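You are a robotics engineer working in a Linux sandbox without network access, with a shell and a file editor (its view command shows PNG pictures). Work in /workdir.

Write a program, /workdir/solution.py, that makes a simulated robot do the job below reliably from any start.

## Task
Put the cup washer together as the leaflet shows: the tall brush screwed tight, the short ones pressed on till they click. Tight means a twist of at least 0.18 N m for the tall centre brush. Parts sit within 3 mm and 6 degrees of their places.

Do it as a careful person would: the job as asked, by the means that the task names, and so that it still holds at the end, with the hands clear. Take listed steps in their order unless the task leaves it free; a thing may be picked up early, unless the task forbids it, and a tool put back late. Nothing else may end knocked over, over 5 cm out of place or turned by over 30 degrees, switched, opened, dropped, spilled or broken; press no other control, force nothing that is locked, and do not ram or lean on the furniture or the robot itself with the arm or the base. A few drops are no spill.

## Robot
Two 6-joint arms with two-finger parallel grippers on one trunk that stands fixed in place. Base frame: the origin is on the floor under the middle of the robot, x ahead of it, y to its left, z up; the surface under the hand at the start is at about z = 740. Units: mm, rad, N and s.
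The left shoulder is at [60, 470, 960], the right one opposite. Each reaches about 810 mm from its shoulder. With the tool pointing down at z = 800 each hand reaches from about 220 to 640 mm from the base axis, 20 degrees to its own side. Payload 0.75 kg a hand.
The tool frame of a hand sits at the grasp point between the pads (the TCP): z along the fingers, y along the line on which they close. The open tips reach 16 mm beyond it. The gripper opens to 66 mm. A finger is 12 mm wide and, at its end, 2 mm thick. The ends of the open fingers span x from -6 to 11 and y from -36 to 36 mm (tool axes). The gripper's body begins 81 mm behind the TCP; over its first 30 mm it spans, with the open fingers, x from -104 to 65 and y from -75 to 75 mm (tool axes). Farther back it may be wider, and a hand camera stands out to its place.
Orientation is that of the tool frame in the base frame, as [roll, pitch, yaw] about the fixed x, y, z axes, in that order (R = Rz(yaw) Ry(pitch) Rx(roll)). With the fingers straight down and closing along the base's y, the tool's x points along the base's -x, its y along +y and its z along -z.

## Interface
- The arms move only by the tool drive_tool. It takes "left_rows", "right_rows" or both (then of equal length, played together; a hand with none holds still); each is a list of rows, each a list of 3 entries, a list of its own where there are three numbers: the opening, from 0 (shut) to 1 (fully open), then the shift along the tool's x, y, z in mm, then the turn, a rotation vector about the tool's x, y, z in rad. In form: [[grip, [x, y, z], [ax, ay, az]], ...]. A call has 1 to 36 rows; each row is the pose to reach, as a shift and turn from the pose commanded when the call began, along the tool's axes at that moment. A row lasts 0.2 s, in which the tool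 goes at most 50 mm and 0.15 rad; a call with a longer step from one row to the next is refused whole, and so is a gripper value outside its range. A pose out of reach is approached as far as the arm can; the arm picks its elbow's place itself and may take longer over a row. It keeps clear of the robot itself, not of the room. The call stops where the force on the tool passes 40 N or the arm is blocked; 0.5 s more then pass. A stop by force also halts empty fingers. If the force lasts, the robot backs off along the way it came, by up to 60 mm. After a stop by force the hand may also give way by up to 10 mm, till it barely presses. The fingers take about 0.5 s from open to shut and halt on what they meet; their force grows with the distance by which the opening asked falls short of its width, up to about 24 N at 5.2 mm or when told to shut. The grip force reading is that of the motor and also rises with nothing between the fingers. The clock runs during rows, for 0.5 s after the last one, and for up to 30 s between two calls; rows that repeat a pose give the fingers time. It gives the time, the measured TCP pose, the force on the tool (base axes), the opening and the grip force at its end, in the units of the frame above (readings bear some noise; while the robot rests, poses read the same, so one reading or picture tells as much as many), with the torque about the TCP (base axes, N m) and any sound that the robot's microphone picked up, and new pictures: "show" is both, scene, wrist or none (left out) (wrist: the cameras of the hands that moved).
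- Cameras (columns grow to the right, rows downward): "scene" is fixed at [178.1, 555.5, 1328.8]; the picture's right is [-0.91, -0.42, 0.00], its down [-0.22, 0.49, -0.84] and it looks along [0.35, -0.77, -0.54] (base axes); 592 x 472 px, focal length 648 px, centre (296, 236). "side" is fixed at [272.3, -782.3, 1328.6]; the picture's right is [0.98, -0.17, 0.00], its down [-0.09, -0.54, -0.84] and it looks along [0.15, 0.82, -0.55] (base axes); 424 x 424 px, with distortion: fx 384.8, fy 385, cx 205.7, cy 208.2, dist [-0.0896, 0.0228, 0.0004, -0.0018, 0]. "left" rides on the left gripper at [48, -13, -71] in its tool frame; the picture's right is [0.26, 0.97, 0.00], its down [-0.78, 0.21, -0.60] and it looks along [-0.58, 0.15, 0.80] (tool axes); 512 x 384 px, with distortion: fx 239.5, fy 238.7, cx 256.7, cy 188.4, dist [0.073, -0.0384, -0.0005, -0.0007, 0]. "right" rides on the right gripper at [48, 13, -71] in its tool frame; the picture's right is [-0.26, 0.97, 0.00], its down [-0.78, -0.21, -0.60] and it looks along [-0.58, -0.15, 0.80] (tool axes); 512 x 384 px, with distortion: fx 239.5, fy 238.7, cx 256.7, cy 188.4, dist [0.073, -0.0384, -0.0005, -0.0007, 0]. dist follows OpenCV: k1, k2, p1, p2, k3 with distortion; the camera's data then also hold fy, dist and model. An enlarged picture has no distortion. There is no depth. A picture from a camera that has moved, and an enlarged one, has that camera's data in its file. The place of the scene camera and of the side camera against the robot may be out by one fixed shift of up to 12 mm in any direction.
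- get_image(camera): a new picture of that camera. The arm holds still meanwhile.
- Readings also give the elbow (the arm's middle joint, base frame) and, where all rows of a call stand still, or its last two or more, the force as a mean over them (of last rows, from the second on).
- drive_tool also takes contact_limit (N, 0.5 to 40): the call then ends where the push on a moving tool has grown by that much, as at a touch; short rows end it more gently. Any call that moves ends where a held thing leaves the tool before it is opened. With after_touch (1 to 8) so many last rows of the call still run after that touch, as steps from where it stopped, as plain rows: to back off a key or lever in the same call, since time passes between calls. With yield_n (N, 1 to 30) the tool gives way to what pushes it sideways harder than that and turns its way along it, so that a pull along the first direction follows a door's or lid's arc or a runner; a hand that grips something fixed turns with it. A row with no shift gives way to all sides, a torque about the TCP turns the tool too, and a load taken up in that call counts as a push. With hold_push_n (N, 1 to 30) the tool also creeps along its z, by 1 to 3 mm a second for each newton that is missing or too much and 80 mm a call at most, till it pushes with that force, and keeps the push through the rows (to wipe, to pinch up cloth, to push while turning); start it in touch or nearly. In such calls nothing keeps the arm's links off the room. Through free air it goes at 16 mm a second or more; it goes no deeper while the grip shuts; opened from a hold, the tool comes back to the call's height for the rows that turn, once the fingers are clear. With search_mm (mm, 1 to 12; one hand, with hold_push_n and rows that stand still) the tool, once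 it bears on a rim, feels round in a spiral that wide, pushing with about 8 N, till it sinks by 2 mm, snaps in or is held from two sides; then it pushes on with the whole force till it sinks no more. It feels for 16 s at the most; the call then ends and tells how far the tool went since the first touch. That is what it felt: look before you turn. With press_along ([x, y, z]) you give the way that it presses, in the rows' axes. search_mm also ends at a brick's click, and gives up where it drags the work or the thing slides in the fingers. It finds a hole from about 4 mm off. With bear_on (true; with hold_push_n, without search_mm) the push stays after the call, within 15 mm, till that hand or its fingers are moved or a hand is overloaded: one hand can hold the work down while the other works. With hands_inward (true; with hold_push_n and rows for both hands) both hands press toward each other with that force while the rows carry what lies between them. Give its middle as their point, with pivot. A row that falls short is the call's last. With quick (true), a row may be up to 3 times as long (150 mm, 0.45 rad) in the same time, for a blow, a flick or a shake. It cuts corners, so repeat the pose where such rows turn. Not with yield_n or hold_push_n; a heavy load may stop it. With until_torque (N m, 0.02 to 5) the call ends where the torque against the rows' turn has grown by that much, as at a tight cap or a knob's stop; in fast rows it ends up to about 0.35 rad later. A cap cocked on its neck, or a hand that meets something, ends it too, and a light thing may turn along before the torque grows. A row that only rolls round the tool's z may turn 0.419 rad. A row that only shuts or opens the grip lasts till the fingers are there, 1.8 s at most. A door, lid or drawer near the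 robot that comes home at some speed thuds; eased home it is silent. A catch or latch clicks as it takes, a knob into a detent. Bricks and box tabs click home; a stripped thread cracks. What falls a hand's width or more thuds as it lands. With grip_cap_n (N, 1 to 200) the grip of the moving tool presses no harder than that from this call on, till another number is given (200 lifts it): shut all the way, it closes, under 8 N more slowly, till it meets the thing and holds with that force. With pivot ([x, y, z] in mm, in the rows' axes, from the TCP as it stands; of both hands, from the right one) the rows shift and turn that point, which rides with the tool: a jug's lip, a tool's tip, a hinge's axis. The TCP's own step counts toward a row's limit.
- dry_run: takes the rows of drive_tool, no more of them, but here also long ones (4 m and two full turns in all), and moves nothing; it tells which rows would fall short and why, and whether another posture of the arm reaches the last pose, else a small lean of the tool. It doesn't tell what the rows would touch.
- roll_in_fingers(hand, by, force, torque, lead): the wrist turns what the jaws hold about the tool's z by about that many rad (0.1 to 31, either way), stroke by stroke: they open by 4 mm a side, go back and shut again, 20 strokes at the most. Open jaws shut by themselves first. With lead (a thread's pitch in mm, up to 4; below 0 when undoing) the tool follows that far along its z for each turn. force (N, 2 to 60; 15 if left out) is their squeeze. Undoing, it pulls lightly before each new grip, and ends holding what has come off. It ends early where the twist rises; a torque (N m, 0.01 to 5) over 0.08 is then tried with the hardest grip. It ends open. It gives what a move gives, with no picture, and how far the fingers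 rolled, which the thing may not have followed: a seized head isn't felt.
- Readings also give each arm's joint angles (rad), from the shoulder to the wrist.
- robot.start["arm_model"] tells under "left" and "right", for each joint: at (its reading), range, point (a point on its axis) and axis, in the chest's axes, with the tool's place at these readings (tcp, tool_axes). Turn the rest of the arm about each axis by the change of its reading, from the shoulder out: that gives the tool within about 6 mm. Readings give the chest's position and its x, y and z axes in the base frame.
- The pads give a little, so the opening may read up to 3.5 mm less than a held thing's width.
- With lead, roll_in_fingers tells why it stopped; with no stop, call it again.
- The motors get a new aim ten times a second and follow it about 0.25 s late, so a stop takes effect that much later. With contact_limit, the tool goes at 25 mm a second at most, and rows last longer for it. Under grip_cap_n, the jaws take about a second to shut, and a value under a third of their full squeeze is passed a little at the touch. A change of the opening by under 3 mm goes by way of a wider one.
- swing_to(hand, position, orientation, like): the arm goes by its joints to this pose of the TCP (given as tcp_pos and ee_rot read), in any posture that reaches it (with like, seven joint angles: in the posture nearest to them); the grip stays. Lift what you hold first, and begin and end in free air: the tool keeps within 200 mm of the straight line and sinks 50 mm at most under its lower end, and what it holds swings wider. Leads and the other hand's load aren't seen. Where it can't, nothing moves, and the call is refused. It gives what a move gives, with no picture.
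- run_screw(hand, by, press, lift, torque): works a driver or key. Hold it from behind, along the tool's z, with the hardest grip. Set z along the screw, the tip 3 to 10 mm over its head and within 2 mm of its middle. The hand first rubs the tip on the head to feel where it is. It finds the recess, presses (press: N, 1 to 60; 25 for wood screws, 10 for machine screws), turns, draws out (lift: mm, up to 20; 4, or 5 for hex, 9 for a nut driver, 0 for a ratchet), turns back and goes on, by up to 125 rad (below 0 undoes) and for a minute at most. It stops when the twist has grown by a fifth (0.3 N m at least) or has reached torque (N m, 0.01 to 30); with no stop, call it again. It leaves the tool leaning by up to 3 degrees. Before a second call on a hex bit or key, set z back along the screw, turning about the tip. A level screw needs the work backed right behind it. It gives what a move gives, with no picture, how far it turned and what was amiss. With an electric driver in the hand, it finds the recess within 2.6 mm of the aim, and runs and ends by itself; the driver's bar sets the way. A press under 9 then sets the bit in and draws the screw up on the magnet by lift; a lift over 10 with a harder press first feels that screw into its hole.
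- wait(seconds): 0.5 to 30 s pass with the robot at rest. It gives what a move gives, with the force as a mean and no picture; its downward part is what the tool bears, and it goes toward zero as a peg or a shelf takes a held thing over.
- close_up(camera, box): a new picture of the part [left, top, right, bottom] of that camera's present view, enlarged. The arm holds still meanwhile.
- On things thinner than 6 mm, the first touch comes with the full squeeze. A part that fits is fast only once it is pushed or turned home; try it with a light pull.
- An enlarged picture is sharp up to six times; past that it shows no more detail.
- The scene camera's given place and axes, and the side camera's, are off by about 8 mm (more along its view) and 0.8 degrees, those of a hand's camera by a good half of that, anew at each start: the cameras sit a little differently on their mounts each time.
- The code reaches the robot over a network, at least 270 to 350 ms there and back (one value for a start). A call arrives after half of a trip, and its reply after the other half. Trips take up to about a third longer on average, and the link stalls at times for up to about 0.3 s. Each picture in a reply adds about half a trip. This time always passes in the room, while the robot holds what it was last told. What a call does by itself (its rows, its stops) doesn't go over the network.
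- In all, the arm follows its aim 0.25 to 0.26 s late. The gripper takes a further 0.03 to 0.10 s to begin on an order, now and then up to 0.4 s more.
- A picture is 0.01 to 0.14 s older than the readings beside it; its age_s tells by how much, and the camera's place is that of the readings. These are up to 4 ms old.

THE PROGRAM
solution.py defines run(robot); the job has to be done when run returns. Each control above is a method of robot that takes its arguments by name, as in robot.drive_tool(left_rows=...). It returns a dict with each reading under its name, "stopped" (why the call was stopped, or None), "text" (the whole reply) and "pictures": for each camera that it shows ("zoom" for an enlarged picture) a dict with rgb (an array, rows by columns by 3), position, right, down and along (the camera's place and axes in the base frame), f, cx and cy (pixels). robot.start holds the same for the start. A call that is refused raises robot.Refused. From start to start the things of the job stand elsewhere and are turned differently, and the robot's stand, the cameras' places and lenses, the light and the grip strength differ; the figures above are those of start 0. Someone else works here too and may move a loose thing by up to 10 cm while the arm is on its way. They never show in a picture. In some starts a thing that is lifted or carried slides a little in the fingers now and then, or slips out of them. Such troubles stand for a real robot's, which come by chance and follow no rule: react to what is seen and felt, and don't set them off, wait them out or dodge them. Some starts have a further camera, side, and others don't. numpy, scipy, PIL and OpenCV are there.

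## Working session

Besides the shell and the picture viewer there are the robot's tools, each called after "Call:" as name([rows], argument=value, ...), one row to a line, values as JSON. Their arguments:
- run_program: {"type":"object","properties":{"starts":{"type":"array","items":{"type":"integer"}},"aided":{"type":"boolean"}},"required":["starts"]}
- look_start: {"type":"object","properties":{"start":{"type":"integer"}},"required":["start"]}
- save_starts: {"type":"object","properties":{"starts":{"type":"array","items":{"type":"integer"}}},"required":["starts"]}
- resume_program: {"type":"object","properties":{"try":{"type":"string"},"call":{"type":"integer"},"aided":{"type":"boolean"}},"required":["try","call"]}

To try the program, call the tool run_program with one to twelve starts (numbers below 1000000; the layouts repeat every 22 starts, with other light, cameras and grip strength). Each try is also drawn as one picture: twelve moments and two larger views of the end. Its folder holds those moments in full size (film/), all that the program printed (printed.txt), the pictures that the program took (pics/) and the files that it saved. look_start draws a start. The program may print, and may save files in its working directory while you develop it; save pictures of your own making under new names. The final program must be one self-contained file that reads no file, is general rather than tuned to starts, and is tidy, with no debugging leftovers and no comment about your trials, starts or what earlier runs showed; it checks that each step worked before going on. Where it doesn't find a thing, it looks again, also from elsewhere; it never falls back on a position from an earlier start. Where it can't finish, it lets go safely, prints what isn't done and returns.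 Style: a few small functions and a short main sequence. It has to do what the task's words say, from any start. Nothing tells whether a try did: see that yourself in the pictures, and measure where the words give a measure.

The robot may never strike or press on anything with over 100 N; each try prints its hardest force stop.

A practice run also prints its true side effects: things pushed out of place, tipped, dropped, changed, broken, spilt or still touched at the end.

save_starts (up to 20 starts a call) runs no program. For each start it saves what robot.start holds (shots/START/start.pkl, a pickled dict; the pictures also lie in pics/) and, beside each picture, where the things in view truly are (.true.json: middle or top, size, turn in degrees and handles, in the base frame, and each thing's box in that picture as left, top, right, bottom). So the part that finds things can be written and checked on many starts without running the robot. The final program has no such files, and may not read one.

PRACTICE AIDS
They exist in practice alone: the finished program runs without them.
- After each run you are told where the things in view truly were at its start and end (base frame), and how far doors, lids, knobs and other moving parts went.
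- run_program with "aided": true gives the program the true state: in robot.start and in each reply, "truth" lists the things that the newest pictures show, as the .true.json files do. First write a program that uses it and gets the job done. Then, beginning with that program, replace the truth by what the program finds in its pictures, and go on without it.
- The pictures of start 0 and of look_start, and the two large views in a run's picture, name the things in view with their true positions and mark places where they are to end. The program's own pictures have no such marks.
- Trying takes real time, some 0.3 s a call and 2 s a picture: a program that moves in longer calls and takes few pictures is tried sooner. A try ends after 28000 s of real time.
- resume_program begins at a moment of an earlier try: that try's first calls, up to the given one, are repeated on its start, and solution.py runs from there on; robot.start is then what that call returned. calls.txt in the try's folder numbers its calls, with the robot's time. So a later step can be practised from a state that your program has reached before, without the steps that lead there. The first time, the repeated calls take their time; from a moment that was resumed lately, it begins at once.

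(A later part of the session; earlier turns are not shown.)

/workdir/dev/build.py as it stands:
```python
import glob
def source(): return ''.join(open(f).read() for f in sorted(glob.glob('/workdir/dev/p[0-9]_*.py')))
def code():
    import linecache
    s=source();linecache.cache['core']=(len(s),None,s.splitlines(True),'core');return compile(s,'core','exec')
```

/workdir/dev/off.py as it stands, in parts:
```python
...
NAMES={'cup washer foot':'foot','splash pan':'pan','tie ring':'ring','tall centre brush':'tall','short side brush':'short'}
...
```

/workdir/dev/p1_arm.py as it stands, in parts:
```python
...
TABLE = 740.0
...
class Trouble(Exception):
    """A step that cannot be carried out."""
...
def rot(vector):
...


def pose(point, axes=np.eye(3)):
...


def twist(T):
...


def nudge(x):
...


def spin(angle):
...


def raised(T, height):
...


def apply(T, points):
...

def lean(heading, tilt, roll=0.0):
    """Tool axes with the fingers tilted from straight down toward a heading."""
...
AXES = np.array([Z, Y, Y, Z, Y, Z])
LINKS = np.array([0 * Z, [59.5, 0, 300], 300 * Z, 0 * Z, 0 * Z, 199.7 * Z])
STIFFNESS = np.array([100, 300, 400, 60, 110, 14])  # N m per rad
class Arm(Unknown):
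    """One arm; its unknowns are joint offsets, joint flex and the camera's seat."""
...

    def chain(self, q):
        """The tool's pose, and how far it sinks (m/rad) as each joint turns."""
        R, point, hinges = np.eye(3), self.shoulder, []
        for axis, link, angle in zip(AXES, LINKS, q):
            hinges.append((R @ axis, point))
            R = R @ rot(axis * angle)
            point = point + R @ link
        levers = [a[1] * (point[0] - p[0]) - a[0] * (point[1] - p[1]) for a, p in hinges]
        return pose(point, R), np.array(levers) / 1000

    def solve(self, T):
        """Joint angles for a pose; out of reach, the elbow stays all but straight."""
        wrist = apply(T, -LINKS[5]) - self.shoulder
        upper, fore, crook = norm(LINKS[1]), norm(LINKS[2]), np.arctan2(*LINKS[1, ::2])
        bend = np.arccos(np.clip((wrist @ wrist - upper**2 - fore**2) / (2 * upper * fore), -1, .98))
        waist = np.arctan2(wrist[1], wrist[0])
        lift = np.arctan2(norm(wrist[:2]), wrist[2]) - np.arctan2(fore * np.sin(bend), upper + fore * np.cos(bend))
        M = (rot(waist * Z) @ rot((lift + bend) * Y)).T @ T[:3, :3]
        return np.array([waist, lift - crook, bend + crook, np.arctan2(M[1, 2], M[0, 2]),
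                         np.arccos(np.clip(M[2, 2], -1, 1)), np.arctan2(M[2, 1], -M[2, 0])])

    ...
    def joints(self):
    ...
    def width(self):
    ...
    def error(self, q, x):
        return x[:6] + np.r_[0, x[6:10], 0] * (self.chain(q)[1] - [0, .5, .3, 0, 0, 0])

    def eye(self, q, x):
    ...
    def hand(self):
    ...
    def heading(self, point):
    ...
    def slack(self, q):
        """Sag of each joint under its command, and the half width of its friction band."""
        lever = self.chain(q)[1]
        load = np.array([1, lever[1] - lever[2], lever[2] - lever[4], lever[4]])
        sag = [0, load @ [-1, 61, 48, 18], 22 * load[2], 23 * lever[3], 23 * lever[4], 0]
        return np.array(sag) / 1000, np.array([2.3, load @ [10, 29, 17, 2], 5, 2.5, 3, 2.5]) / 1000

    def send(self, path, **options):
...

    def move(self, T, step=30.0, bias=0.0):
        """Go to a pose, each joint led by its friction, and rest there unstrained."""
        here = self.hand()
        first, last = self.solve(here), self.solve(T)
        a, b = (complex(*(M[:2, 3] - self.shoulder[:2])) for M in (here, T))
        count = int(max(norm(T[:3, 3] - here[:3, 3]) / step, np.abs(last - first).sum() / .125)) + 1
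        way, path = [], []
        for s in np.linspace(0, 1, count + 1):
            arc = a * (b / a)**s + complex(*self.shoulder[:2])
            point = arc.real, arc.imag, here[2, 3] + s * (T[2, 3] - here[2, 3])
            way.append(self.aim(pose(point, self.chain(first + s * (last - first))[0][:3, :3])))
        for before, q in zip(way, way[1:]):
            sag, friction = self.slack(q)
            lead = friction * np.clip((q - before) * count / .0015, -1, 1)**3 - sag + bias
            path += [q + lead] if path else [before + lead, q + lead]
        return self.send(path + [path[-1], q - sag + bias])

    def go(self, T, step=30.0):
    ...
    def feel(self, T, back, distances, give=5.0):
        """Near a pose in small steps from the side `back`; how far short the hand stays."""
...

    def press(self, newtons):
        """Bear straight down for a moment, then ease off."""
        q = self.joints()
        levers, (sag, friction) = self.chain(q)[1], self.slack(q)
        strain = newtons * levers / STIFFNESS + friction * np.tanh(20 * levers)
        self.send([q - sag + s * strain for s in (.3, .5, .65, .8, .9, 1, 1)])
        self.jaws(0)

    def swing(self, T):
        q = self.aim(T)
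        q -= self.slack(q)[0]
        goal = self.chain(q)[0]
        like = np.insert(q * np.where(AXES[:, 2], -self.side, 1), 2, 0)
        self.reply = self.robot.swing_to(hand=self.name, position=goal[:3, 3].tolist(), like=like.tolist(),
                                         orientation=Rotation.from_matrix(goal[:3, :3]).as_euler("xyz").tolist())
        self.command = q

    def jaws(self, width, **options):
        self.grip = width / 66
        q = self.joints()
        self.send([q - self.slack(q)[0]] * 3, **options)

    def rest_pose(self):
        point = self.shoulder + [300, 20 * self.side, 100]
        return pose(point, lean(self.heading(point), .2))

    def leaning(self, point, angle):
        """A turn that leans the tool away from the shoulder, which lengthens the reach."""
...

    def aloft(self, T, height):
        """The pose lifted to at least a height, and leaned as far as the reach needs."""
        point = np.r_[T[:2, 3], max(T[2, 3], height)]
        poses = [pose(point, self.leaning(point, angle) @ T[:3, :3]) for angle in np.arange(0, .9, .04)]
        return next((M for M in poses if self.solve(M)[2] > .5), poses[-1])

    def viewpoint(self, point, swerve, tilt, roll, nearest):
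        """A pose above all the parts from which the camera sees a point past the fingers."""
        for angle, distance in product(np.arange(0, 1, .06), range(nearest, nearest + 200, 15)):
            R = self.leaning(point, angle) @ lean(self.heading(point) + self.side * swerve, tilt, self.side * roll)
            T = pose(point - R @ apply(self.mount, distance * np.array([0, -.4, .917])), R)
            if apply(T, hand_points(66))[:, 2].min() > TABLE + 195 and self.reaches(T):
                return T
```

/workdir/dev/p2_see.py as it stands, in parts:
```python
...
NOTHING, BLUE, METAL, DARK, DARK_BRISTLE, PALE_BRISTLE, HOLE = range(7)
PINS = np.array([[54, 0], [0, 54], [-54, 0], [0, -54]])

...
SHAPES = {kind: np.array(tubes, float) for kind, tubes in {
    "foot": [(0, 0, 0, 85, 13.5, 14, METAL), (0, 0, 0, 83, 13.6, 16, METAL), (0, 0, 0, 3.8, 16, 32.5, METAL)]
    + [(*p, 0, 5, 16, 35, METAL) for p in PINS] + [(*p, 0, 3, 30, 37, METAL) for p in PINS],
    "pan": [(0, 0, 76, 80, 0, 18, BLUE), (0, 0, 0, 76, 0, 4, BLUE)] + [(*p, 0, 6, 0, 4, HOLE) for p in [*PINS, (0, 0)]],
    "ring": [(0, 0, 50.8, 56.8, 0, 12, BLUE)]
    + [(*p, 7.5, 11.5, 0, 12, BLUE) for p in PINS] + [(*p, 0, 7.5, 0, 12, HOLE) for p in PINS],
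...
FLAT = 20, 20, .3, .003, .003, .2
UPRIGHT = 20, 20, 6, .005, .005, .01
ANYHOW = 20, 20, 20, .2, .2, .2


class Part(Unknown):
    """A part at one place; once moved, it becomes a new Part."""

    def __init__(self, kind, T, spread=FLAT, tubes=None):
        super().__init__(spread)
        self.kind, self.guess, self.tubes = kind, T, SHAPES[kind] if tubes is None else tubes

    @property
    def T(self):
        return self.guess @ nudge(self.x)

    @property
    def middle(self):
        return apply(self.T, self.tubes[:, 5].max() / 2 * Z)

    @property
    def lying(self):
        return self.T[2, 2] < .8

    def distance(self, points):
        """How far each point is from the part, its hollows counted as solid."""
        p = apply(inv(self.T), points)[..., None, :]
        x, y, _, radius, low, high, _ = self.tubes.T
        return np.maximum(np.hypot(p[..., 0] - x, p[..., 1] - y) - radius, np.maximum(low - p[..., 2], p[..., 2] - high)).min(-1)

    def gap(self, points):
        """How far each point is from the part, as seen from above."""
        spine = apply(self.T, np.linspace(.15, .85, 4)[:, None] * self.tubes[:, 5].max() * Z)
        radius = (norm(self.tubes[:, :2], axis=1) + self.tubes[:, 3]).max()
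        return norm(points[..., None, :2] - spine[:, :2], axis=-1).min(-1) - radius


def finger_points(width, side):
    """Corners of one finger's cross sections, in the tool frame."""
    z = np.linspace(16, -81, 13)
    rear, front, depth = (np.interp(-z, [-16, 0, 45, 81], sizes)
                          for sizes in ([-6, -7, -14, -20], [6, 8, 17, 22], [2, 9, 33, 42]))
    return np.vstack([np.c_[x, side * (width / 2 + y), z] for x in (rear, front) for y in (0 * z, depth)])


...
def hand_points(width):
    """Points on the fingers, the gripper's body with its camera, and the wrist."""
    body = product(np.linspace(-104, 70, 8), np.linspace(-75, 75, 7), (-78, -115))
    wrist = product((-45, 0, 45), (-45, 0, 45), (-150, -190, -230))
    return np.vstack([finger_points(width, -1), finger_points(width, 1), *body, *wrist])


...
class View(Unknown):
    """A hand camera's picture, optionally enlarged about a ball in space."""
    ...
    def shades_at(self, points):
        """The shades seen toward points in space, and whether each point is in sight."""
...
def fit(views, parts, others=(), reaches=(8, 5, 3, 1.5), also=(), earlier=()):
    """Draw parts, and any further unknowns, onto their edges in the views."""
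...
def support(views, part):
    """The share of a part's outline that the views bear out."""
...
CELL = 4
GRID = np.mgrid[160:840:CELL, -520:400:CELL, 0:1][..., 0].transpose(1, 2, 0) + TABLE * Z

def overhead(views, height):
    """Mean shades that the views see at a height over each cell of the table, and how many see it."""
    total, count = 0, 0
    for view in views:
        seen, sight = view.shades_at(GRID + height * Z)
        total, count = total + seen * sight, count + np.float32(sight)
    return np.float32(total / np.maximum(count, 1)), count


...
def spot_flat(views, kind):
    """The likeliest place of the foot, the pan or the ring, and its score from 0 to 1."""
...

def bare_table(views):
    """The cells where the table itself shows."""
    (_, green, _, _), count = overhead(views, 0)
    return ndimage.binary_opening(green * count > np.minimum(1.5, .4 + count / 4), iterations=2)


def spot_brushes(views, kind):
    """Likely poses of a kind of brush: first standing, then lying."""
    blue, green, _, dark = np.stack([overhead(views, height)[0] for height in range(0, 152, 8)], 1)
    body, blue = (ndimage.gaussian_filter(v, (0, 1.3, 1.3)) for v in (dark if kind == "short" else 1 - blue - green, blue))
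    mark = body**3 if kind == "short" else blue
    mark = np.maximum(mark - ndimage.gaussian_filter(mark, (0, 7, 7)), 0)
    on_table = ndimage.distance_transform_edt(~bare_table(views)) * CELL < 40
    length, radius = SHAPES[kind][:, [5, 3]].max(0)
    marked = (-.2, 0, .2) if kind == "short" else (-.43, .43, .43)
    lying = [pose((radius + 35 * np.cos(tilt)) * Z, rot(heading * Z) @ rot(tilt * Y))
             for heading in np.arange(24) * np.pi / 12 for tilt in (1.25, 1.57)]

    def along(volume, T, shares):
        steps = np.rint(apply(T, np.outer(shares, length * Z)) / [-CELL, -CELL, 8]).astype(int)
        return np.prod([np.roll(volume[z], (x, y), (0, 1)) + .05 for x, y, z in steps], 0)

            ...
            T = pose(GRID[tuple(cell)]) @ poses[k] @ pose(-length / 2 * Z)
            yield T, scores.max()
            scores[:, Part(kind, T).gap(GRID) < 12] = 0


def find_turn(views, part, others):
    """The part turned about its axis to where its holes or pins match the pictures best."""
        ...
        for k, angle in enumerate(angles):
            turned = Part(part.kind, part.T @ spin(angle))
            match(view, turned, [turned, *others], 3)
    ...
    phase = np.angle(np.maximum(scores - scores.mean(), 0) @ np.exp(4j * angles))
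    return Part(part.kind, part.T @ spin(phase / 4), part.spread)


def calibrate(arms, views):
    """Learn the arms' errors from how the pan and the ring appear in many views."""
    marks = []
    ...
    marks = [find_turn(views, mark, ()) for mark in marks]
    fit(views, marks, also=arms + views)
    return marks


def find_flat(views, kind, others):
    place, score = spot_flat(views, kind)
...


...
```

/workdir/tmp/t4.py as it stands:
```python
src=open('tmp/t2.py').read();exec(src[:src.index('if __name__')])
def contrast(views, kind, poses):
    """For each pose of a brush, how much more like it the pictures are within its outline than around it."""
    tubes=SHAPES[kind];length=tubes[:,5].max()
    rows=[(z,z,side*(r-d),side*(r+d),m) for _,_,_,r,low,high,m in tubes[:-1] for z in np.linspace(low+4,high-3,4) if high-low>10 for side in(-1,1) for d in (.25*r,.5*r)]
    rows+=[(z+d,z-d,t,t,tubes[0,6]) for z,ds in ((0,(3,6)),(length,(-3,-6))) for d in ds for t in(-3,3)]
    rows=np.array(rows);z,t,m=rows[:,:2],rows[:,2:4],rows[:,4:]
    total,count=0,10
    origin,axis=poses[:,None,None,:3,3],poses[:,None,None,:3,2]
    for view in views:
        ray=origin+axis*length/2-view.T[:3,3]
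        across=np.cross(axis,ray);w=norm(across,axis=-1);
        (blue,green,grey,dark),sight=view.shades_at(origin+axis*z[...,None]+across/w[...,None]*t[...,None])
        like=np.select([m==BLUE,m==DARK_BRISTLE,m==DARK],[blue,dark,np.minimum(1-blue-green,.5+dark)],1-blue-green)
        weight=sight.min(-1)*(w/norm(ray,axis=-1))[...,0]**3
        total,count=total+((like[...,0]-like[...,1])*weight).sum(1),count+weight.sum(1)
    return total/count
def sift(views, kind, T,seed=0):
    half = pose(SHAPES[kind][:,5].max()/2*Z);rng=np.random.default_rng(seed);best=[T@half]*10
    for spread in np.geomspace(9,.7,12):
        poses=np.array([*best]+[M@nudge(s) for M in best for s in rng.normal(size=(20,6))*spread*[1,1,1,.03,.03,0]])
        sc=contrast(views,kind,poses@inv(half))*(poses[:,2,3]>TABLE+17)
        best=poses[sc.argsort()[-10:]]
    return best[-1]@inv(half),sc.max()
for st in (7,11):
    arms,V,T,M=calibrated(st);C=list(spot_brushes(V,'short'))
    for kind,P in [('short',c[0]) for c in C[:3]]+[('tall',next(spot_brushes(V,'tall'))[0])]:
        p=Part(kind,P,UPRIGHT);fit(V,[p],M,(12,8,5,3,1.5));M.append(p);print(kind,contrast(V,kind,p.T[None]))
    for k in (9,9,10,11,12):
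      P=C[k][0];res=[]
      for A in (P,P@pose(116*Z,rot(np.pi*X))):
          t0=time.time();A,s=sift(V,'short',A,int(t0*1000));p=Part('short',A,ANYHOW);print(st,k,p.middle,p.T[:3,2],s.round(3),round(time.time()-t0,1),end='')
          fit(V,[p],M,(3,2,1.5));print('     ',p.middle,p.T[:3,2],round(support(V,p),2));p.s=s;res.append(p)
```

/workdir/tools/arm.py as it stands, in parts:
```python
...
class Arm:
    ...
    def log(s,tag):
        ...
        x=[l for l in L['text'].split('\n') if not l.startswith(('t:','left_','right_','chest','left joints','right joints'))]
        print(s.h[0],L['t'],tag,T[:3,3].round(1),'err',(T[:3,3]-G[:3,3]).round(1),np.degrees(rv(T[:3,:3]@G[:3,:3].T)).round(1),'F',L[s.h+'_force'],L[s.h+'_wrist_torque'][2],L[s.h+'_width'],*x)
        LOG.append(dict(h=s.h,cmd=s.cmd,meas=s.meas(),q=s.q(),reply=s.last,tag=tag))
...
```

```bash
cd /workdir && python - <<'E'
import re
s=open('dev/p1_arm.py').read()
a=s.index('    def chain(self, q):');b=s.index('    def solve(self, T):')
s=s[:a]+'''    def chain(self, q):
        """The tool's pose, and how it moves (m/rad) as each joint turns."""
        R, points, axes = np.eye(3), [self.shoulder], []
        for axis, link, angle in zip(AXES, LINKS, q):
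            R = R @ rot(axis * angle)
            axes.append(R @ axis)
            points.append(points[-1] + R @ link)
        return pose(points[-1], R), np.cross(axes, points[-1] - points[:-1]) / 1000

'''+s[b:]
s=s.replace('(self.chain(q)[1] - [0, .5, .3, 0, 0, 0])','(-self.chain(q)[1][:, 2] - [0, .5, .3, 0, 0, 0])')
s=s.replace('lever = self.chain(q)[1]\n','lever = -self.chain(q)[1][:, 2]\n')
a=s.index('    def move(self, T');b=s.index('        for before, q in zip(way')
s=s[:a]+'''    def way(self, start, end, step):
        """Poses from one to another, on an arc about the shoulder."""
        first, last = self.solve(start), self.solve(end)
        a, b = (complex(*(M[:2, 3] - self.shoulder[:2])) for M in (start, end))
        count = int(max(norm((end - start)[:3, 3]) / step, np.abs(last - first).sum() / .125))
        for s in np.linspace(0, 1, count + 2):
            arc = a * (b / a)**s + complex(*self.shoulder[:2])
            point = arc.real, arc.imag, start[2, 3] + s * (end - start)[2, 3]
            yield pose(point, self.chain(first + s * (last - first))[0][:3, :3])

    def move(self, T, step=30.0, bias=0.0):
        """Go to a pose, each joint led by its friction, and rest there unstrained."""
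        way, path = [self.aim(M) for M in self.way(self.hand(), T, step)], []
'''+s[b:]
s=s.replace('(q - before) * count / .0015','(q - before) * (len(way) - 1) / .0015')
a=s.index('    def press(self');b=s.index('    def swing(self')
s=s[:a]+'''    def strain(self, force):
        """How far beyond their places the joints are to be sent for the hand to exert a force."""
        return self.chain(self.joints())[1] @ force / STIFFNESS

    def easy(self):
        """The command under which the arm stays where it is and exerts nothing."""
        return self.joints() - self.slack(self.joints())[0]

    def press(self, newtons):
        strain = self.strain(-newtons * Z)
        strain += self.slack(self.joints())[1] * np.tanh(strain / .004)
        self.send([self.easy() + share * strain for share in (.3, .5, .65, .8, .9, 1, 1)])
        self.send([self.easy()])

'''+s[b:]
a=s.index('    def jaws(self');b=s.index('    def rest_pose')
s=s[:a]+'''    def jaws(self, width, **options):
        self.send([self.easy()])
        self.grip = width / 66
        self.send([self.command] * 2, **options)

'''+s[b:]
a=s.index('    def aloft(self');b=s.index('    def viewpoint')
s=s[:a]+'''    def aloft(self, T, height):
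        """The pose lifted to at least a height, and leaned about a point below it as far as the reach needs."""
        pivot = np.r_[T[:2, 3], max(T[2, 3], height) - 120]
        poses = [pose(pivot, self.leaning(pivot, angle)) @ pose(120 * Z, T[:3, :3]) for angle in np.arange(0, .7, .02)]
        return next((M for M in poses if self.solve(M)[2] > .5), poses[-1])

'''+s[b:]
open('dev/p1_arm.py','w').write(s)

s=open('dev/p2_see.py').read()
a=s.index('class Part(Unknown):');b=s.index('    @property\n    def T(self)')
s=s[:a]+'''class Part(Unknown):
    """A part; its unknowns are how it is shifted and turned from where it was taken to be."""

    def __init__(self, kind, T, spread=FLAT, tubes=None):
        self.kind, self.tubes = kind, SHAPES[kind] if tubes is None else tubes
        self.put(T, spread)

    def put(self, T, spread):
        super().__init__(spread)
        self.guess = T

'''+s[b:]
s=s.replace('''    def distance(self, points):
        """How far each point is from the part, its''','''    @property
    def radius(self):
        return (norm(self.tubes[:, :2], axis=1) + self.tubes[:, 3]).max()

    def rims(self):
        """Points round the ends of its tubes, in its own frame."""
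        return np.array([[x + r * np.cos(a), y + r * np.sin(a), z] for x, y, _, r, *ends, _ in self.tubes
                         for z in ends for a in np.arange(0, 6.2, min(1, 12 / r))])

    def distance(self, points):
        """How far each point is from the part, its''')
s=s.replace('''        radius = (norm(self.tubes[:, :2], axis=1) + self.tubes[:, 3]).max()
        return norm(points[..., None, :2] - spine[:, :2], axis=-1).min(-1) - radius''','''        return norm(points[..., None, :2] - spine[:, :2], axis=-1).min(-1) - self.radius''')
s=s.replace('''    """Corners of one finger's cross sections, in the tool frame."""''','''    """Points on one finger, in the tool frame."""''')
s=s.replace("for x in (rear, front) for y in (0 * z, depth)])","for x in (rear, 0 * z, front) for y in (0 * z, depth / 2, depth)])")
s=s.replace("np.linspace(-104, 70, 8), np.linspace(-75, 75, 7)","np.linspace(-104, 70, 13), np.linspace(-75, 75, 11)")
a=s.index('def bare_table(views):');b=s.index('    body, blue = (ndimage')
s=s[:a]+'''def scan(views):
    """The shades in layers of 8 mm over the table, and each cell's height above which the table shows through."""
    layers, counts = zip(*(overhead(views, height) for height in range(0, 176, 8)))
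    clear = [ndimage.binary_opening(green * count > np.minimum(1.5, .4 + count / 4), iterations=2)
             for (_, green, _, _), count in zip(layers, counts)]
    return np.stack(layers, 1), 8.0 * (~np.maximum.accumulate(clear)).sum(0)


def spot_brushes(volume, relief, kind):
    """Likely poses of a kind of brush: first standing, then lying."""
    blue, green, _, dark = volume
'''+s[b:]
s=s.replace("distance_transform_edt(~bare_table(views))","distance_transform_edt(relief > 0)")
s=s.replace("            yield T, scores.max()\n","            yield T\n")
s=s.replace('''def overhead(views, height):''','''def lookup(table_map, points):
    cells = np.rint((points - GRID[0, 0])[..., :2] / CELL).astype(int).clip(0, np.subtract(table_map.shape, 1))
    return table_map[cells[..., 0], cells[..., 1]]


def overhead(views, height):''')
s=s.replace('''def find_turn(views, part, others):''','''def contrast(views, kind, poses):
    """For each pose of a brush, how much more like it the pictures are just within its outline than just outside."""
    tubes, length = SHAPES[kind], SHAPES[kind][:, 5].max()
    pairs = [(z, z, side * r * (1 - d), side * r * (1 + d), material) for *_, r, low, high, material in tubes
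             for z, side, d in product(np.linspace(low + 4, high - 3, 4), (-1, 1), (.25, .5)) if high - low > 10]
    pairs += [(z + inward * d, z - inward * d, t, t, tubes[0, 6])
              for (z, inward), d, t in product(((0, 1), (length, -1)), (3, 6), (-3, 3))]
    z, t, material = np.hsplit(np.array(pairs), [2, 4])
    origin, axis, total, count = poses[:, None, None, :3, 3], poses[:, None, None, :3, 2], 0, 10
    for view in views:
        ray = origin + axis * length / 2 - view.T[:3, 3]
        across = np.cross(axis, ray) / norm(ray, axis=-1, keepdims=True)
        sine = norm(across, axis=-1, keepdims=True)
        (blue, green, _, dark), sight = view.shades_at(origin + axis * z[..., None] + across / sine * t[..., None])
        like = np.select([material == BLUE, material == DARK_BRISTLE, material == DARK],
                         [blue, dark, np.minimum(1 - blue - green, .5 + dark)], 1 - blue - green)
        weight = sight.min(-1) * sine[..., 0, 0]**3
        total, count = total + (like @ [1, -1] * weight).sum(1), count + weight.sum(1)
    return total / count


def sift(views, kind, T):
    """The pose near T at which a lying brush stands out best, by a narrowing random search."""
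    half, chance = pose(SHAPES[kind][:, 5].max() / 2 * Z), np.random.default_rng(0)
    best = [T @ half] * 10
    for spread in np.outer(np.geomspace(9, .7, 12), [1, 1, 1, .03, .03, 0]):
        poses = np.array([*best, *(M @ nudge(chance.normal(0, spread)) for M in best for _ in range(20))])
        scores = contrast(views, kind, poses @ inv(half)) * (poses[:, 2, 3] > TABLE + 17)
        best = poses[scores.argsort()[-10:]]
    return best[-1] @ inv(half)


def find_turn(views, part, others):''')
s=s.replace("turned = Part(part.kind, part.T @ spin(angle))","turned = Part(part.kind, part.T @ spin(angle), FLAT, part.tubes)")
s=s.replace("return Part(part.kind, part.T @ spin(phase / 4), part.spread)","return Part(part.kind, part.T @ spin(phase / 4), part.spread, part.tubes)")
s=s.replace('''    fit(views, marks, also=arms + views)
    return marks
''','''    fit(views, marks, also=arms + views)
    marks += find_flat(views, "foot", SHAPES["foot"], marks)
    fit(views, marks, reaches=(4, 3, 1.5), also=arms + views)
''')
a=s.index('def find_flat(views')
s=s[:a]+'''def find_flat(views, kind, tubes, others):
    """The foot with all that is on it, the pan or the ring, as a list of one part or none."""
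    place, _ = spot_flat(views, "pan" if kind == "foot" and BLUE in tubes[:, 6] else kind)
    for spread in (FLAT, ANYHOW):
        part = Part(kind, pose(place), spread, tubes)
        fit(views, [part], others, (14, 10, 6))
        T = find_turn(views, part, others).T
        turned = [Part(kind, T @ spin(k * np.pi / 2), spread, tubes) for k in range(4 if DARK in tubes[:, 6] else 1)]
        for part in turned:
            fit(views, [part], others)
        part = max(turned, key=lambda part: support(views, part))
        if support(views, part) > .25:
            return [part]
    return []


def find_brushes(views, kind, count, guesses, others):
    """The brushes whose outlines the views bear out best."""
    found, end_for_end = {}, pose(SHAPES[kind][:, 5].max() * Z, rot(np.pi * X))
    for T in guesses:
        sure = [part for part in found if found[part] > .32]
        if len(sure) == count:
            break
        for M in [T] if T[2, 2] > .8 else [T, T @ end_for_end]:
            part = Part(kind, M, UPRIGHT) if T[2, 2] > .8 else Part(kind, sift(views, kind, M), ANYHOW)
            fit(views, [part], [*others, *sure], (3, 2, 1.5) if part.lying else (12, 8, 5, 3, 1.5))
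            score, rivals = support(views, part), [other for other in found if other.distance(part.middle) < 12]
            if score > max([.22, *map(found.get, rivals)]) and all(other.distance(part.middle) > 2 for other in others):
                found = {other: found[other] for other in found if other not in rivals} | {part: score}
    return sorted(found, key=found.get, reverse=True)[:count]
'''
open('dev/p2_see.py','w').write(s)
E
cat > dev/p3_cell.py <<'E'


# ---------------------------------------------------------- handling things

# Where the fingers take a part: from its axis, their tips' height on it, its width there, their opening.
Grip = namedtuple("Grip", "radius height width opening tilts")
TILTS = 0, .15, .3, .45, .6, .8, 1
GRIPS = {"foot": Grip(0, 20, 7.2, 30, (.6, .8)), "pan": Grip(78, 6, 2.2, 24, TILTS), "ring": Grip(53.8, 2, 5, 26, TILTS),
         "tall": Grip(0, 127, 26.2, 48, TILTS), "short": Grip(0, 99.5, 11.6, 32, TILTS)}
BRISTLE_GRIPS = {"tall": Grip(0, 62, 52, 66, (1.2, 1.57, 1.9)), "short": Grip(0, 48, 38, 58, (1.2, 1.57, 1.9))}

# Points on the table that each arm looks at (y toward its own side), and the tool's swerve, tilt and roll.
SURVEY = [(320, 250, -.4, .35, 0), (450, 250, -1.1, .45, 0), (650, 250, -1, .4, 0), (690, 150, 0, .2, .8),
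          (560, 140, -1.2, .3, 0), (420, 100, -1.2, .45, 0), (290, 130, -.7, .25, 0), (330, 20, .9, .3, 0),
          (370, -40, 0, .1, -1.2), (370, -140, 0, .3, -2.2), (350, -100, -.7, .5, -1), (500, -140, 0, .5, 0),
          (400, -10, 0, .6, .3), (560, -80, 0, .3, 1), (520, 60, 0, .1, 2), (370, -10, 0, .15, 1.5)]
CLOSE_LOOKS = [(-.9, .35, 0), (0, .3, 0), (.9, .35, 0)]

Plan = namedtuple("Plan", "effort arm part grip hold goal")


def holds(grip):
    """The hand's poses on a part, in the part's frame."""
    tilts = {side * tilt for tilt in grip.tilts for side in ((1, -1) if grip.radius else (1,))}
    for tilt, roll in product(sorted(tilts), (0, np.pi)):
        contact = grip.radius, 0, grip.height + 9 * abs(np.cos(tilt)) + 6 * abs(np.sin(tilt))
        yield spin(np.pi / 4) @ pose(contact, lean(np.pi / 2, tilt, roll)) @ pose(-7 * Z)


class Cell:
    """The two arms, of which one is at work at a time, and what is known of the table."""

    def __init__(self, robot):
        self.arms = [Arm(robot, name) for name in ("left", "right")]
        self.arm, self.held, self.calibrated = None, None, False
        self.washer, self.loose, self.relief = None, [], np.zeros(GRID.shape[:2])
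        self.stock = ["pan", "ring", "tall"] + ["short"] * 4

    def others(self, *parts):
        return [other for other in [self.washer, *self.loose] if other and other not in parts]

    def use(self, arm):
        if self.arm is None:
            for each in self.arms:
                each.swing(each.rest_pose())
        elif self.arm is not arm:
            self.travel(self.arm.rest_pose())
        self.arm = arm

    def survey(self, shift):
        """Look the whole table over with both hands and find every part."""
        views = []
        for arm in self.arms:
            self.use(arm)
            self.travel(arm.rest_pose())
            arm.jaws(66)
            for x, y, *angles in SURVEY:
                views += self.look(np.array([x, arm.side * (y + 40) - 40, TABLE]) + shift, angles, 300)
        if not self.calibrated:
            calibrate(self.arms, views)
        self.find_parts(views)
        self.calibrated = True

    def look(self, point, angles, distance, radius=None):
        T = self.arm.viewpoint(point, *angles, distance)
        if T is None:
            return []
        self.travel(T)
        return [View(self.arm, point if radius else None, radius)]

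    def find_parts(self, views):
        volume, relief = scan(views)
        found = find_flat(views, "foot", self.washer.tubes if self.washer else SHAPES["foot"], [])
        for kind in dict.fromkeys(self.stock):
            if kind in BRISTLE_GRIPS:
                found += find_brushes(views, kind, self.stock.count(kind), spot_brushes(volume, relief, kind), found)
            else:
                found += find_flat(views, kind, SHAPES[kind], found)
        if len(found) <= len(self.stock):
            raise Trouble("of the parts I find only: " + ", ".join(part.kind for part in found))
        for part in found:
            under = part.gap(GRID) < 14
            relief[under] = relief[under].clip(0, 0 if part.lying else 8 * (part.T[2, 3] > TABLE + 4))
        self.washer, self.loose, self.relief = found[0], found[1:], relief

    def refit(self, views, parts, reaches=(8, 5, 3, 1.5)):
        fit(views, parts, self.others(*parts), reaches)
        for part in parts:
            if support(views, part) < .15:
                raise Trouble(f"the {NAMES[part.kind]} is not where it should be")

    def inspect(self, part):
        """Close pictures of a part from several sides."""
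        self.travel(self.arm.aloft(self.arm.hand(), TABLE + 215))
        self.arm.jaws(66)
        return [view for angles in CLOSE_LOOKS for view in self.look(part.middle, angles, 200, 115)]

    def clearance(self, points, part):
        return min((other.distance(points).min() for other in self.others(part)), default=np.inf)

    def effort(self, arm, T, part, opening):
        """How awkward a pose of the hand on a part is; infinite if out of reach or obstructed."""
        poses = T, raised(T, 40), T @ pose(-45 * Z)
        if T[2, 2] > -.45 or not all(map(arm.reaches, poses)):
            return np.inf
        points, q = np.vstack([apply(M, hand_points(opening)) for M in poses]), arm.solve(T)
        gap, buried = self.clearance(points, part), points[:, 2] < TABLE + lookup(self.relief, points)
        if gap < 3 or points[:, 2].min() < TABLE + .5:
            return np.inf
        return np.arccos(min(1, -T[2, 2])) + .3 * abs(q[3]) + .05 * abs(q[5]) + .1 / q[2] + 2 / gap + .1 * buried.sum()**.5

    def easiest(self, arm, part, hold, poses, opening):
        """The least effort over poses of a part and turns that leave it alike, with that pose and turn."""
        turns = [spin(a) for a in np.linspace(0, 2 * np.pi, 4 if GRIPS[part.kind].radius else 16, endpoint=False)]
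        choices = ((self.effort(arm, T @ turn @ hold, part, opening), T, turn) for T, turn in product(poses, turns))
        return min(choices, key=lambda choice: choice[0], default=(np.inf, None, None))

    def plan(self, parts, goals, grips=GRIPS):
        """The easiest way to bring one of these like parts to one of the goals, if there is any."""
        grip, best = grips[parts[0].kind], None
        for arm, hold in product(self.arms, holds(grip)):
            picks = {part: self.easiest(arm, part, hold, [part.T], grip.opening) for part in parts}
            part = min(picks, key=lambda part: picks[part][0])
            (first, _, turn), limit = picks[part], best.effort if best else np.inf
            if first < limit:
                second, goal, last_turn = self.easiest(arm, part, hold, goals, grip.width + 12)
                if first + second < limit:
                    best = Plan(first + second, arm, part, grip, turn @ hold, goal @ last_turn @ turn.T)
        return best

    def room(self):
        """For each cell, how far it is to the table's edge or to anything that is no part."""
        return ndimage.distance_transform_edt(self.relief == 0) * CELL

    def free_spots(self, part, radius, keep_off=()):
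        """Well separated places on the bare table with this much room, the handiest first."""
        gaps = [other.gap(GRID) for other in [*self.others(part), *keep_off]]
        spare = np.min([self.room(), *gaps], 0) - radius
        reach = np.sort([norm(GRID - arm.shoulder, axis=2) for arm in self.arms], 0)
        score = np.where(spare > 8, 6 * spare.clip(0, 25) - reach[0] - reach[1] / 2, -np.inf)
        for _ in range(6):
            if score.max() > -np.inf:
                spot = GRID[np.unravel_index(score.argmax(), score.shape)]
                score[norm(GRID - spot, axis=2) < 50] = -np.inf
                yield spot

    def travel(self, T):
        """Go to a pose over all that is in the way; a load is carried no higher than it must be."""
        arm, here, heights = self.arm, self.arm.hand(), [TABLE + 215]
        if self.held:
            heights = np.arange(max(here[2, 3], T[2, 3]), TABLE + 360, 15)
        for height in heights:
            up, over = arm.aloft(here, height), arm.aloft(T, height)
            if not self.held or all(map(self.passes, arm.way(up, over, 20))):
                break
        for M in (up, over, T):
            if M is T or min(norm(M - T), norm(M - arm.hand())) > 8:
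                arm.go(M, 20 if self.held else 33)
                self.check_hold()

    def passes(self, T):
        part = self.held.part
        points = apply(T, np.vstack([hand_points(self.held.grip.width), apply(inv(self.held.hold), part.rims())]))
        return min(self.clearance(points, part), (points[:, 2] - TABLE - lookup(self.relief, points)).min()) > 15

    def check_hold(self):
        if self.held and abs(self.arm.width() - self.held.grip.width) > 2.5 + self.held.grip.width / 15:
            kind, self.held = self.held.part.kind, None
            raise Trouble(f"the {NAMES[kind]} is not in the fingers")

    def close_in(self, part, hold, opening):
        """Bring the open fingers round a part, looking at it afresh on the way."""
        arm = self.arm
        self.travel(arm.aloft(part.T @ hold @ pose(-45 * Z), TABLE + 215))
        arm.jaws(opening)
        for distance in (45, 25):
            arm.go(part.T @ hold @ pose(-distance * Z), 20)
            self.refit([View(arm, part.middle, 85)], [part])
        T = part.T @ hold
        if arm.feel(T, -T[:3, 2], (20, 12, 4, 0, 0)) > 4:
            raise Trouble(f"the fingers do not get round the {NAMES[part.kind]}")

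    def grasp(self, plan):
        self.use(plan.arm)
        self.close_in(plan.part, plan.hold, plan.grip.opening)
        slip = twist(inv(plan.part.T @ plan.hold) @ self.arm.hand()) * [1, 0, 1, 0, 1, 0]
        self.arm.jaws(0, grip_cap_n=200)
        self.held = plan._replace(hold=plan.hold @ nudge(slip))
        self.check_hold()

    def pick(self, plan):
        self.grasp(plan)
        self.arm.go(raised(self.arm.hand(), 40), 5)
        self.check_hold()

    def release(self):
        arm, self.held = self.arm, None
        arm.jaws(min(66, max(arm.width(), 0) + 12))
        arm.go(arm.hand() @ pose(-45 * Z), 6)

    def set_down(self, goal):
        part, T = self.held.part, goal @ self.held.hold
        self.travel(raised(T, 30))
        self.arm.feel(T, Z, range(15, -16, -3), give=3)
        self.release()
        part.put(goal, ANYHOW if goal[2, 2] < .8 else FLAT)

    def let_go(self):
        """Put down what the hand holds, and get it clear."""
        if self.held and self.held.part is not self.washer:
            _, arm, part, grip, hold, _ = self.held
            places = resting_places(self, part, grip)
            effort, place, turn = self.easiest(arm, part, hold, places, grip.width + 12)
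            self.set_down(place @ turn if effort < np.inf else part.T)
        elif self.arm and self.arm.hand()[2, 3] < TABLE + 190:
            self.release()
E
cat > dev/p4_job.py <<'E'


# ------------------------------------------------------------------ the job

# Where each part sits on the foot, and how far above that it first meets its pins or tips.
SEAT_HEIGHT = {"pan": 16, "tall": 20, "short": 20, "ring": 116}
LEAD_IN = {"pan": 21, "tall": 13, "short": 17, "ring": 20}
SEARCH = [0 * X] + [r * rot(a * Z) @ X for r, n in ((3.2, 6), (6.2, 12)) for a in np.arange(n) * 2 * np.pi / n]


def resting_places(cell, part, grip, keep_off=()):
    """Poses for a part on the bare table: upright, or if held by its bristles, lying with its top toward an arm."""
    if grip is GRIPS[part.kind]:
        spots = cell.free_spots(part, max(part.radius, 35), keep_off)
        return [pose(spot) @ spin(angle) for spot in spots for angle in ((0, .8) if grip.radius else (0,))]
    half = part.tubes[:, 5].max() / 2
    return [pose(spot + part.radius * Z, lean(arm.heading(spot), -np.pi / 2)) @ pose(-half * Z)
            for spot in cell.free_spots(part, half, keep_off) for arm in cell.arms]


def set_aside(cell, part, keep_off=()):
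    """Stand a part on the bare table; a brush that lies awkwardly is first laid out in the open."""
    for _ in range(3):
        plans = (cell.plan([part], resting_places(cell, part, grips[part.kind], keep_off), grips)
                 for grips in (GRIPS, BRISTLE_GRIPS) if part.kind in grips)
        plan = next(filter(None, plans), None)
        if not plan:
            break
        if part.lying:
            cell.use(plan.arm)
            cell.refit(cell.inspect(part), [part], (4, 3, 1.5))
            part.put(part.T, SETTLED)
        cell.pick(plan)
        cell.set_down(plan.goal)
        cell.refit(cell.inspect(part), [part])
        if not part.lying:
            return
    raise Trouble(f"I find no way to move the {NAMES[part.kind]}")


def choose_track(cell):
    """A straight way for the foot to where the hands can work on it from above, and the parts on that way."""
    room = cell.room()
    tracks = np.linspace(cell.washer.T[:3, 3], GRID[room > 85], 16)
    brushes = np.mean([part.middle for part in cell.loose if part.kind == "short"], 0)
    near, far = (norm((tracks[-1] - arm.shoulder)[:, :2], axis=1)
                 for arm in sorted(cell.arms, key=lambda arm: norm(arm.shoulder - brushes)))
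    cost = (near - 525).clip(0) + (far - 630).clip(0) + 3 * (np.minimum(near, far) - 545).clip(0)
    cost += norm(tracks[-1] - tracks[0], axis=1) / 10 + 20 * (96 - lookup(room, tracks)).clip(0).mean(0)
    cost += 5 * (96 - lookup(room, tracks[-1])).clip(0)
    blocked = {part: part.gap(tracks).min(0) < (83 if part.kind == "pan" else 95) for part in cell.loose}
    best = (cost + sum((60 if part.kind == "pan" else 20) * blocked[part] for part in blocked)).argmin()
    return tracks[:, best], [part for part in blocked if blocked[part][best]]


def drag(arm, shift):
    """Slide what the hand holds over the table, pulling as hard as it takes."""
    start, force = arm.hand(), 5 * shift / norm(shift)
    for share in [*np.linspace(0, 1, int(norm(shift) / 8) + 2), 1]:
        T = pose(share * shift) @ start
        arm.move(T, 4, arm.strain(force))
        lag = (T - arm.hand())[:3, 3] * [1, 1, 0]
        force += .22 * lag
        if norm(force) > 28 or arm.width() < 4:
            raise Trouble("the foot does not slide")


def bring_foot_near(cell):
    foot, (track, in_the_way) = cell.washer, choose_track(cell)
    if norm(track[-1] - track[0]) < 20:
        return
    for part in in_the_way:
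        set_aside(cell, part, [Part("foot", pose(point)) for point in track])
    plan = cell.plan([foot], [pose(track[-1])])
    if not plan:
        raise Trouble("the foot is out of reach")
    cell.grasp(plan)
    drag(cell.arm, (track[-1] - foot.T[:3, 3]) * [1, 1, 0])
    foot.put(pose(np.r_[(cell.arm.hand() @ inv(plan.hold))[:2, 3], TABLE], foot.T[:3, :3]), FLAT)
    cell.release()
    views = cell.inspect(foot)
    fit(views, [foot], cell.loose, (10, 6))
    cell.washer = find_turn(views, foot, cell.loose)
    cell.refit(views, [cell.washer])


def stand_brushes_up(cell):
    for part in cell.loose:
        if part.lying:
            set_aside(cell, part)


def line_up(cell, seat):
    """Hover over a seat and see how the held part and the foot lie; gives the hand's pose with the part seated."""
    arm, part, washer = cell.arm, cell.held.part, cell.washer
    cell.travel(raised(washer.T @ seat @ cell.held.hold, 40))
    for _ in range(2):
        part.put(arm.hand() @ inv(cell.held.hold), IN_HAND[part.kind in BRISTLE_GRIPS])
        washer.put(washer.T, (3, 3, .5, .002, .002, .01))
        cell.refit([View(arm)], [part, washer], (6, 4, 2, 1.2))
        cell.held = cell.held._replace(hold=inv(part.T) @ arm.hand())
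        T = washer.T @ seat @ cell.held.hold
        arm.feel(T, Z, [LEAD_IN[part.kind] + 7] * 2)
    return T


def slip_on(cell, T):
    """Lower the held part onto its pins, trying round about if it lands on top of them."""
    arm, kind = cell.arm, cell.held.part.kind
    lead_in, arm.heard = LEAD_IN[kind], ""
    for offset in SEARCH:
        aim = pose(offset) @ T
        if arm.feel(aim, Z, [lead_in + 4, *range(lead_in + 4, -1, -4), 0]) < .6 * lead_in:
            for newtons in (8, 14, 20) if kind == "short" else (3,):
                arm.press(newtons)
                if kind != "short" or "snap" in arm.heard:
                    return
        arm.go(raised(aim, lead_in + 5), 4)
        cell.check_hold()
    raise Trouble(f"the {NAMES[kind]} does not go on")


def confirm(cell, part, seat):
    """See that a part sits in its place, and count it as one with the foot from then on."""
    washer = cell.washer
    part.put(washer.T @ seat, (5, 5, 8, .02, .02, .02))
    cell.refit(cell.inspect(part), [part, washer], (6, 4, 2, 1.2))
    error = twist(inv(washer.T @ seat) @ part.T)
    if norm(part.middle - Part(part.kind, washer.T @ seat).middle) > 2.8 or norm(error[3:5]) > .06:
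        raise Trouble(f"the {NAMES[part.kind]} does not sit in its place")
    x, y, z = seat[:3, 3]
    washer.tubes = np.vstack([washer.tubes, part.tubes + [x, y, 0, 0, z, z, 0]])
    cell.loose.remove(part)
    cell.stock.remove(part.kind)


def stroke(arm, twists):
    """Turn what the hand holds clockwise, bearing down lightly, till the wrist ends or the twist has risen."""
    q = arm.easy() + arm.strain(-4 * Z)
    while q[5] < 2:
        path = [q + [0, 0, 0, 0, 0, angle] for angle in (.14, .28, .42, .42)]
        arm.send(path)
        q = path[-1]
        twists.append(arm.reply[arm.name + "_wrist_torque"][2])
        if twists[-1] > .22 + np.clip(np.median(twists), 0, .1):
            return True
    return False


def screw_tight(cell, brush):
    grip, twists = GRIPS["tall"], []
    cell.use(min(cell.arms, key=lambda arm: norm(arm.shoulder - brush.middle)))
    arm, point = cell.arm, apply(brush.T, (grip.height + 15) * Z)
    hold = inv(brush.T) @ pose(point, lean(arm.heading(point), 0, -2.1))
    cell.close_in(brush, hold, grip.opening)
    for count in range(10):
        arm.jaws(0, grip_cap_n=24 if count < 7 else 200)
        if abs(arm.width() - grip.width) > 4:
            break
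        if stroke(arm, twists):
            return cell.release()
        arm.jaws(grip.opening)
        arm.feel(raised(brush.T @ hold, -min(3, .8 * count)), Z, (0, 0, 0))
    raise Trouble("the tall brush does not get tight")


def mount(cell, kind):
    """Bring a part of this kind to its place on the foot and make it fast."""
    stand_brushes_up(cell)
    washer, places = cell.washer, [(0, 0)]
    if kind == "short":
        places = [pin for pin in PINS if washer.distance(apply(washer.T, np.r_[pin, 70])) > 0]
    seats = [washer.T @ pose([*place, SEAT_HEIGHT[kind]]) for place in places]
    plans = [cell.plan([part for part in cell.loose if part.kind == kind], [seat]) for seat in seats]
    if not all(plans):
        raise Trouble(f"I find no way to bring the {NAMES[kind]} to its place")
    plan = max(plans, key=lambda plan: plan.effort)
    seat = inv(washer.T) @ plan.goal
    cell.pick(plan)
    slip_on(cell, line_up(cell, seat))
    cell.release()
    if kind == "tall":
        plan.part.put(raised(washer.T @ seat, 4), SETTLED)
        screw_tight(cell, plan.part)
    confirm(cell, plan.part, seat)


def persist(cell, step, *details):
    """Carry out a step; after a mishap, put down what is held, look everything over anew and try again."""
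    for attempt in range(6):
        try:
            if attempt or not cell.washer:
                cell.let_go()
                cell.survey(12 * attempt * rot(2.4 * attempt * Z) @ X)
            return step(cell, *details)
        except Trouble as trouble:
            print("Mishap:", trouble)
    raise Trouble("too many mishaps in one step")


def run(robot):
    cell = Cell(robot)
    try:
        persist(cell, bring_foot_near)
        for kind in ("pan", "tall", "short", "short", "short", "short", "ring"):
            persist(cell, mount, kind)
        print("The cup washer is put together.")
    except (Trouble, robot.Refused) as trouble:
        print(f"Stopped: {trouble}. Not mounted:", ", ".join(NAMES[kind] for kind in cell.stock))
        cell.let_go()
    cell.travel(cell.arm.rest_pose())
E
python - <<'E'
s=open('/workdir/dev/p2_see.py').read()
s=s.replace('''ANYHOW = 20, 20, 20, .2, .2, .2
''','''ANYHOW = 20, 20, 20, .2, .2, .2
SETTLED = 3, 3, 1, .005, .005, .005
IN_HAND = (2, 2, 2, .02, .02, .02), (1, 1, 1, .003, .003, .003)
''')
s=s.replace('''PINS = np.array([[54''','''NAMES = {"foot": "foot", "pan": "splash pan", "tall": "tall brush", "short": "short brush", "ring": "tie ring"}
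PINS = np.array([[54''')
open('/workdir/dev/p2_see.py','w').write(s)
E
sed -i 's/NAMES/KINDS/g' dev/off.py tmp/t*.py
grep -n "hit = np.where((enter\[:, \[k\]\]" dev/p2_see.py; grep -m3 -n "torque" runs/012*/printed.txt runs/012*/out.txt 2>/dev/null | cut -c1-200; ls runs/012*; sed -n 1,12p runs/012*/printed.txt | cut -c1-200
```

```text
109:            hit = np.where((enter[:, [k]] - 1e-6 < hit) & (hit < leave[:, [k]]), leave[:, [k]], hit)
calls.txt
film
film.png
log.pkl
out.txt
pics
printed.txt
solution.py
```

```bash
cd /workdir
tail -22 runs/012*/out.txt | cut -c1-220; grep -n "tube\|HOLE" dev/p2_see.py | sed -n 1,3p >/dev/null
```

```text
l 230.4 go [375.4  34.3 904.4] err [ 0.4  0.3 -2.6] [ 0.5  0.  -0.1] F [3.4, -6.1, -1.1] -0.04 43.4
l 231.8 jaws [374.3  33.9 904.2] err [-0.7 -0.1 -2.8] [ 0.5  0.1 -0.1] F [-0.9, 1.5, -0.2] 0.03 26.1
l 234.9 go [374.5  33.8 904.2] err [-0.5 -0.2  3. ] [-0.3 -0.3  0.2] F [-4.7, 5.5, -0.4] 0.03 26.1
   lag -2 l 237.9 go [374.7  33.3 904.1] err [-0.3 -0.7  2.9] [-0.1 -0.2  0.5] F [3.5, -4.8, 1.6] 0.02 26.1
   lag -6 l 241.0 go [374.4  33.1 904. ] err [-0.6 -0.9  2.9] [-0.2 -0.1  0.3] F [-6.6, 8.4, -0.1] 0.11 26.1
   lag -5 l 244.0 go [374.3  32.7 903.9] err [-0.7 -1.3  2.9] [-0.3  0.1  0.4] F [-4.0, 6.6, -0.4] 0.0 26.1
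   lag -4 l 247.1 go [373.8  32.9 903.8] err [-1.2 -1.1  2.9] [-0.2  0.2  0.3] F [-7.2, 9.3, 0.5] 0.07 26.1
   lag -4 l 250.2 go [373.8  33.1 903.6] err [-1.2 -0.9  2.8] [-0.1  0.2  0.2] F [-5.3, 5.0, 0.0] 0.06 26.1
   lag -2   TRUE [('cup w', [375.0, 34.0, 759.0], -91.0, 0), ('tall ', [375.0, 34.0, 834.0], -41.0, 0)]
[761.0, 908.0]
l 252.2 jaws [375.1  31.9 903.5] err [ 0.1 -2.1  2.7] [-0.5 -0.1  0.1] F [6.9, -9.8, 2.6] 0.0 43.2
l 258.0 go [375.5  32.8 909.4] err [ 0.5 -1.2  2.4] [   0.3   -0.9 -117.8] F [2.0, -1.3, -4.3] -0.06 43.2
l 263.8 go [375.3  33.8 911.1] err [ 0.3 -0.2  4.1] [-0.2 -0.6  0.1] F [0.9, -0.6, 0.4] -0.04 43.2
l 265.8 jaws [374.4  33.7 910.9] err [-0.6 -0.3  3.9] [-0.1 -0.3  0. ] F [5.8, -8.0, 4.7] -0.02 25.9
l 268.8 go [374.6  33.5 910.7] err [-0.4 -0.5  2.8] [-0.2 -0.4  0.5] F [0.7, 0.1, -0.2] 0.04 25.9
   lag -8 l 271.8 go [374.6  33.3 910.6] err [-0.4 -0.7  2.9] [-0.3 -0.2  0.5] F [8.9, -12.2, 6.2] 0.08 25.9
   lag -7 l 274.9 go [374.5  33.1 910.4] err [-0.5 -0.9  2.8] [-0.4 -0.2  0.5] F [0.9, -1.0, 0.5] 0.12 25.9
   lag -7 l 278.0 go [374.4  32.9 910.4] err [-0.6 -1.1  3. ] [-0.2 -0.   0.2] F [7.6, -12.3, 7.6] 0.03 25.9
   lag -4 l 281.0 go [374.1  32.9 910.3] err [-0.9 -1.1  2.9] [-0.2 -0.1  0.4] F [1.0, -0.3, 0.1] 0.05 25.9
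   lag -6 l 284.0 go [375.   33.3 909.9] err [-0.  -0.7  2.6] [-0.3 -0.2  1.9] F [-4.7, 6.6, 0.6] 0.44 25.9
   lag -31   TRUE [('cup w', [375.0, 34.0, 759.0], -91.0, 0), ('tall ', [375.0, 34.0, 833.0], 91.0, 0)]
[760.0, 907.0]
```

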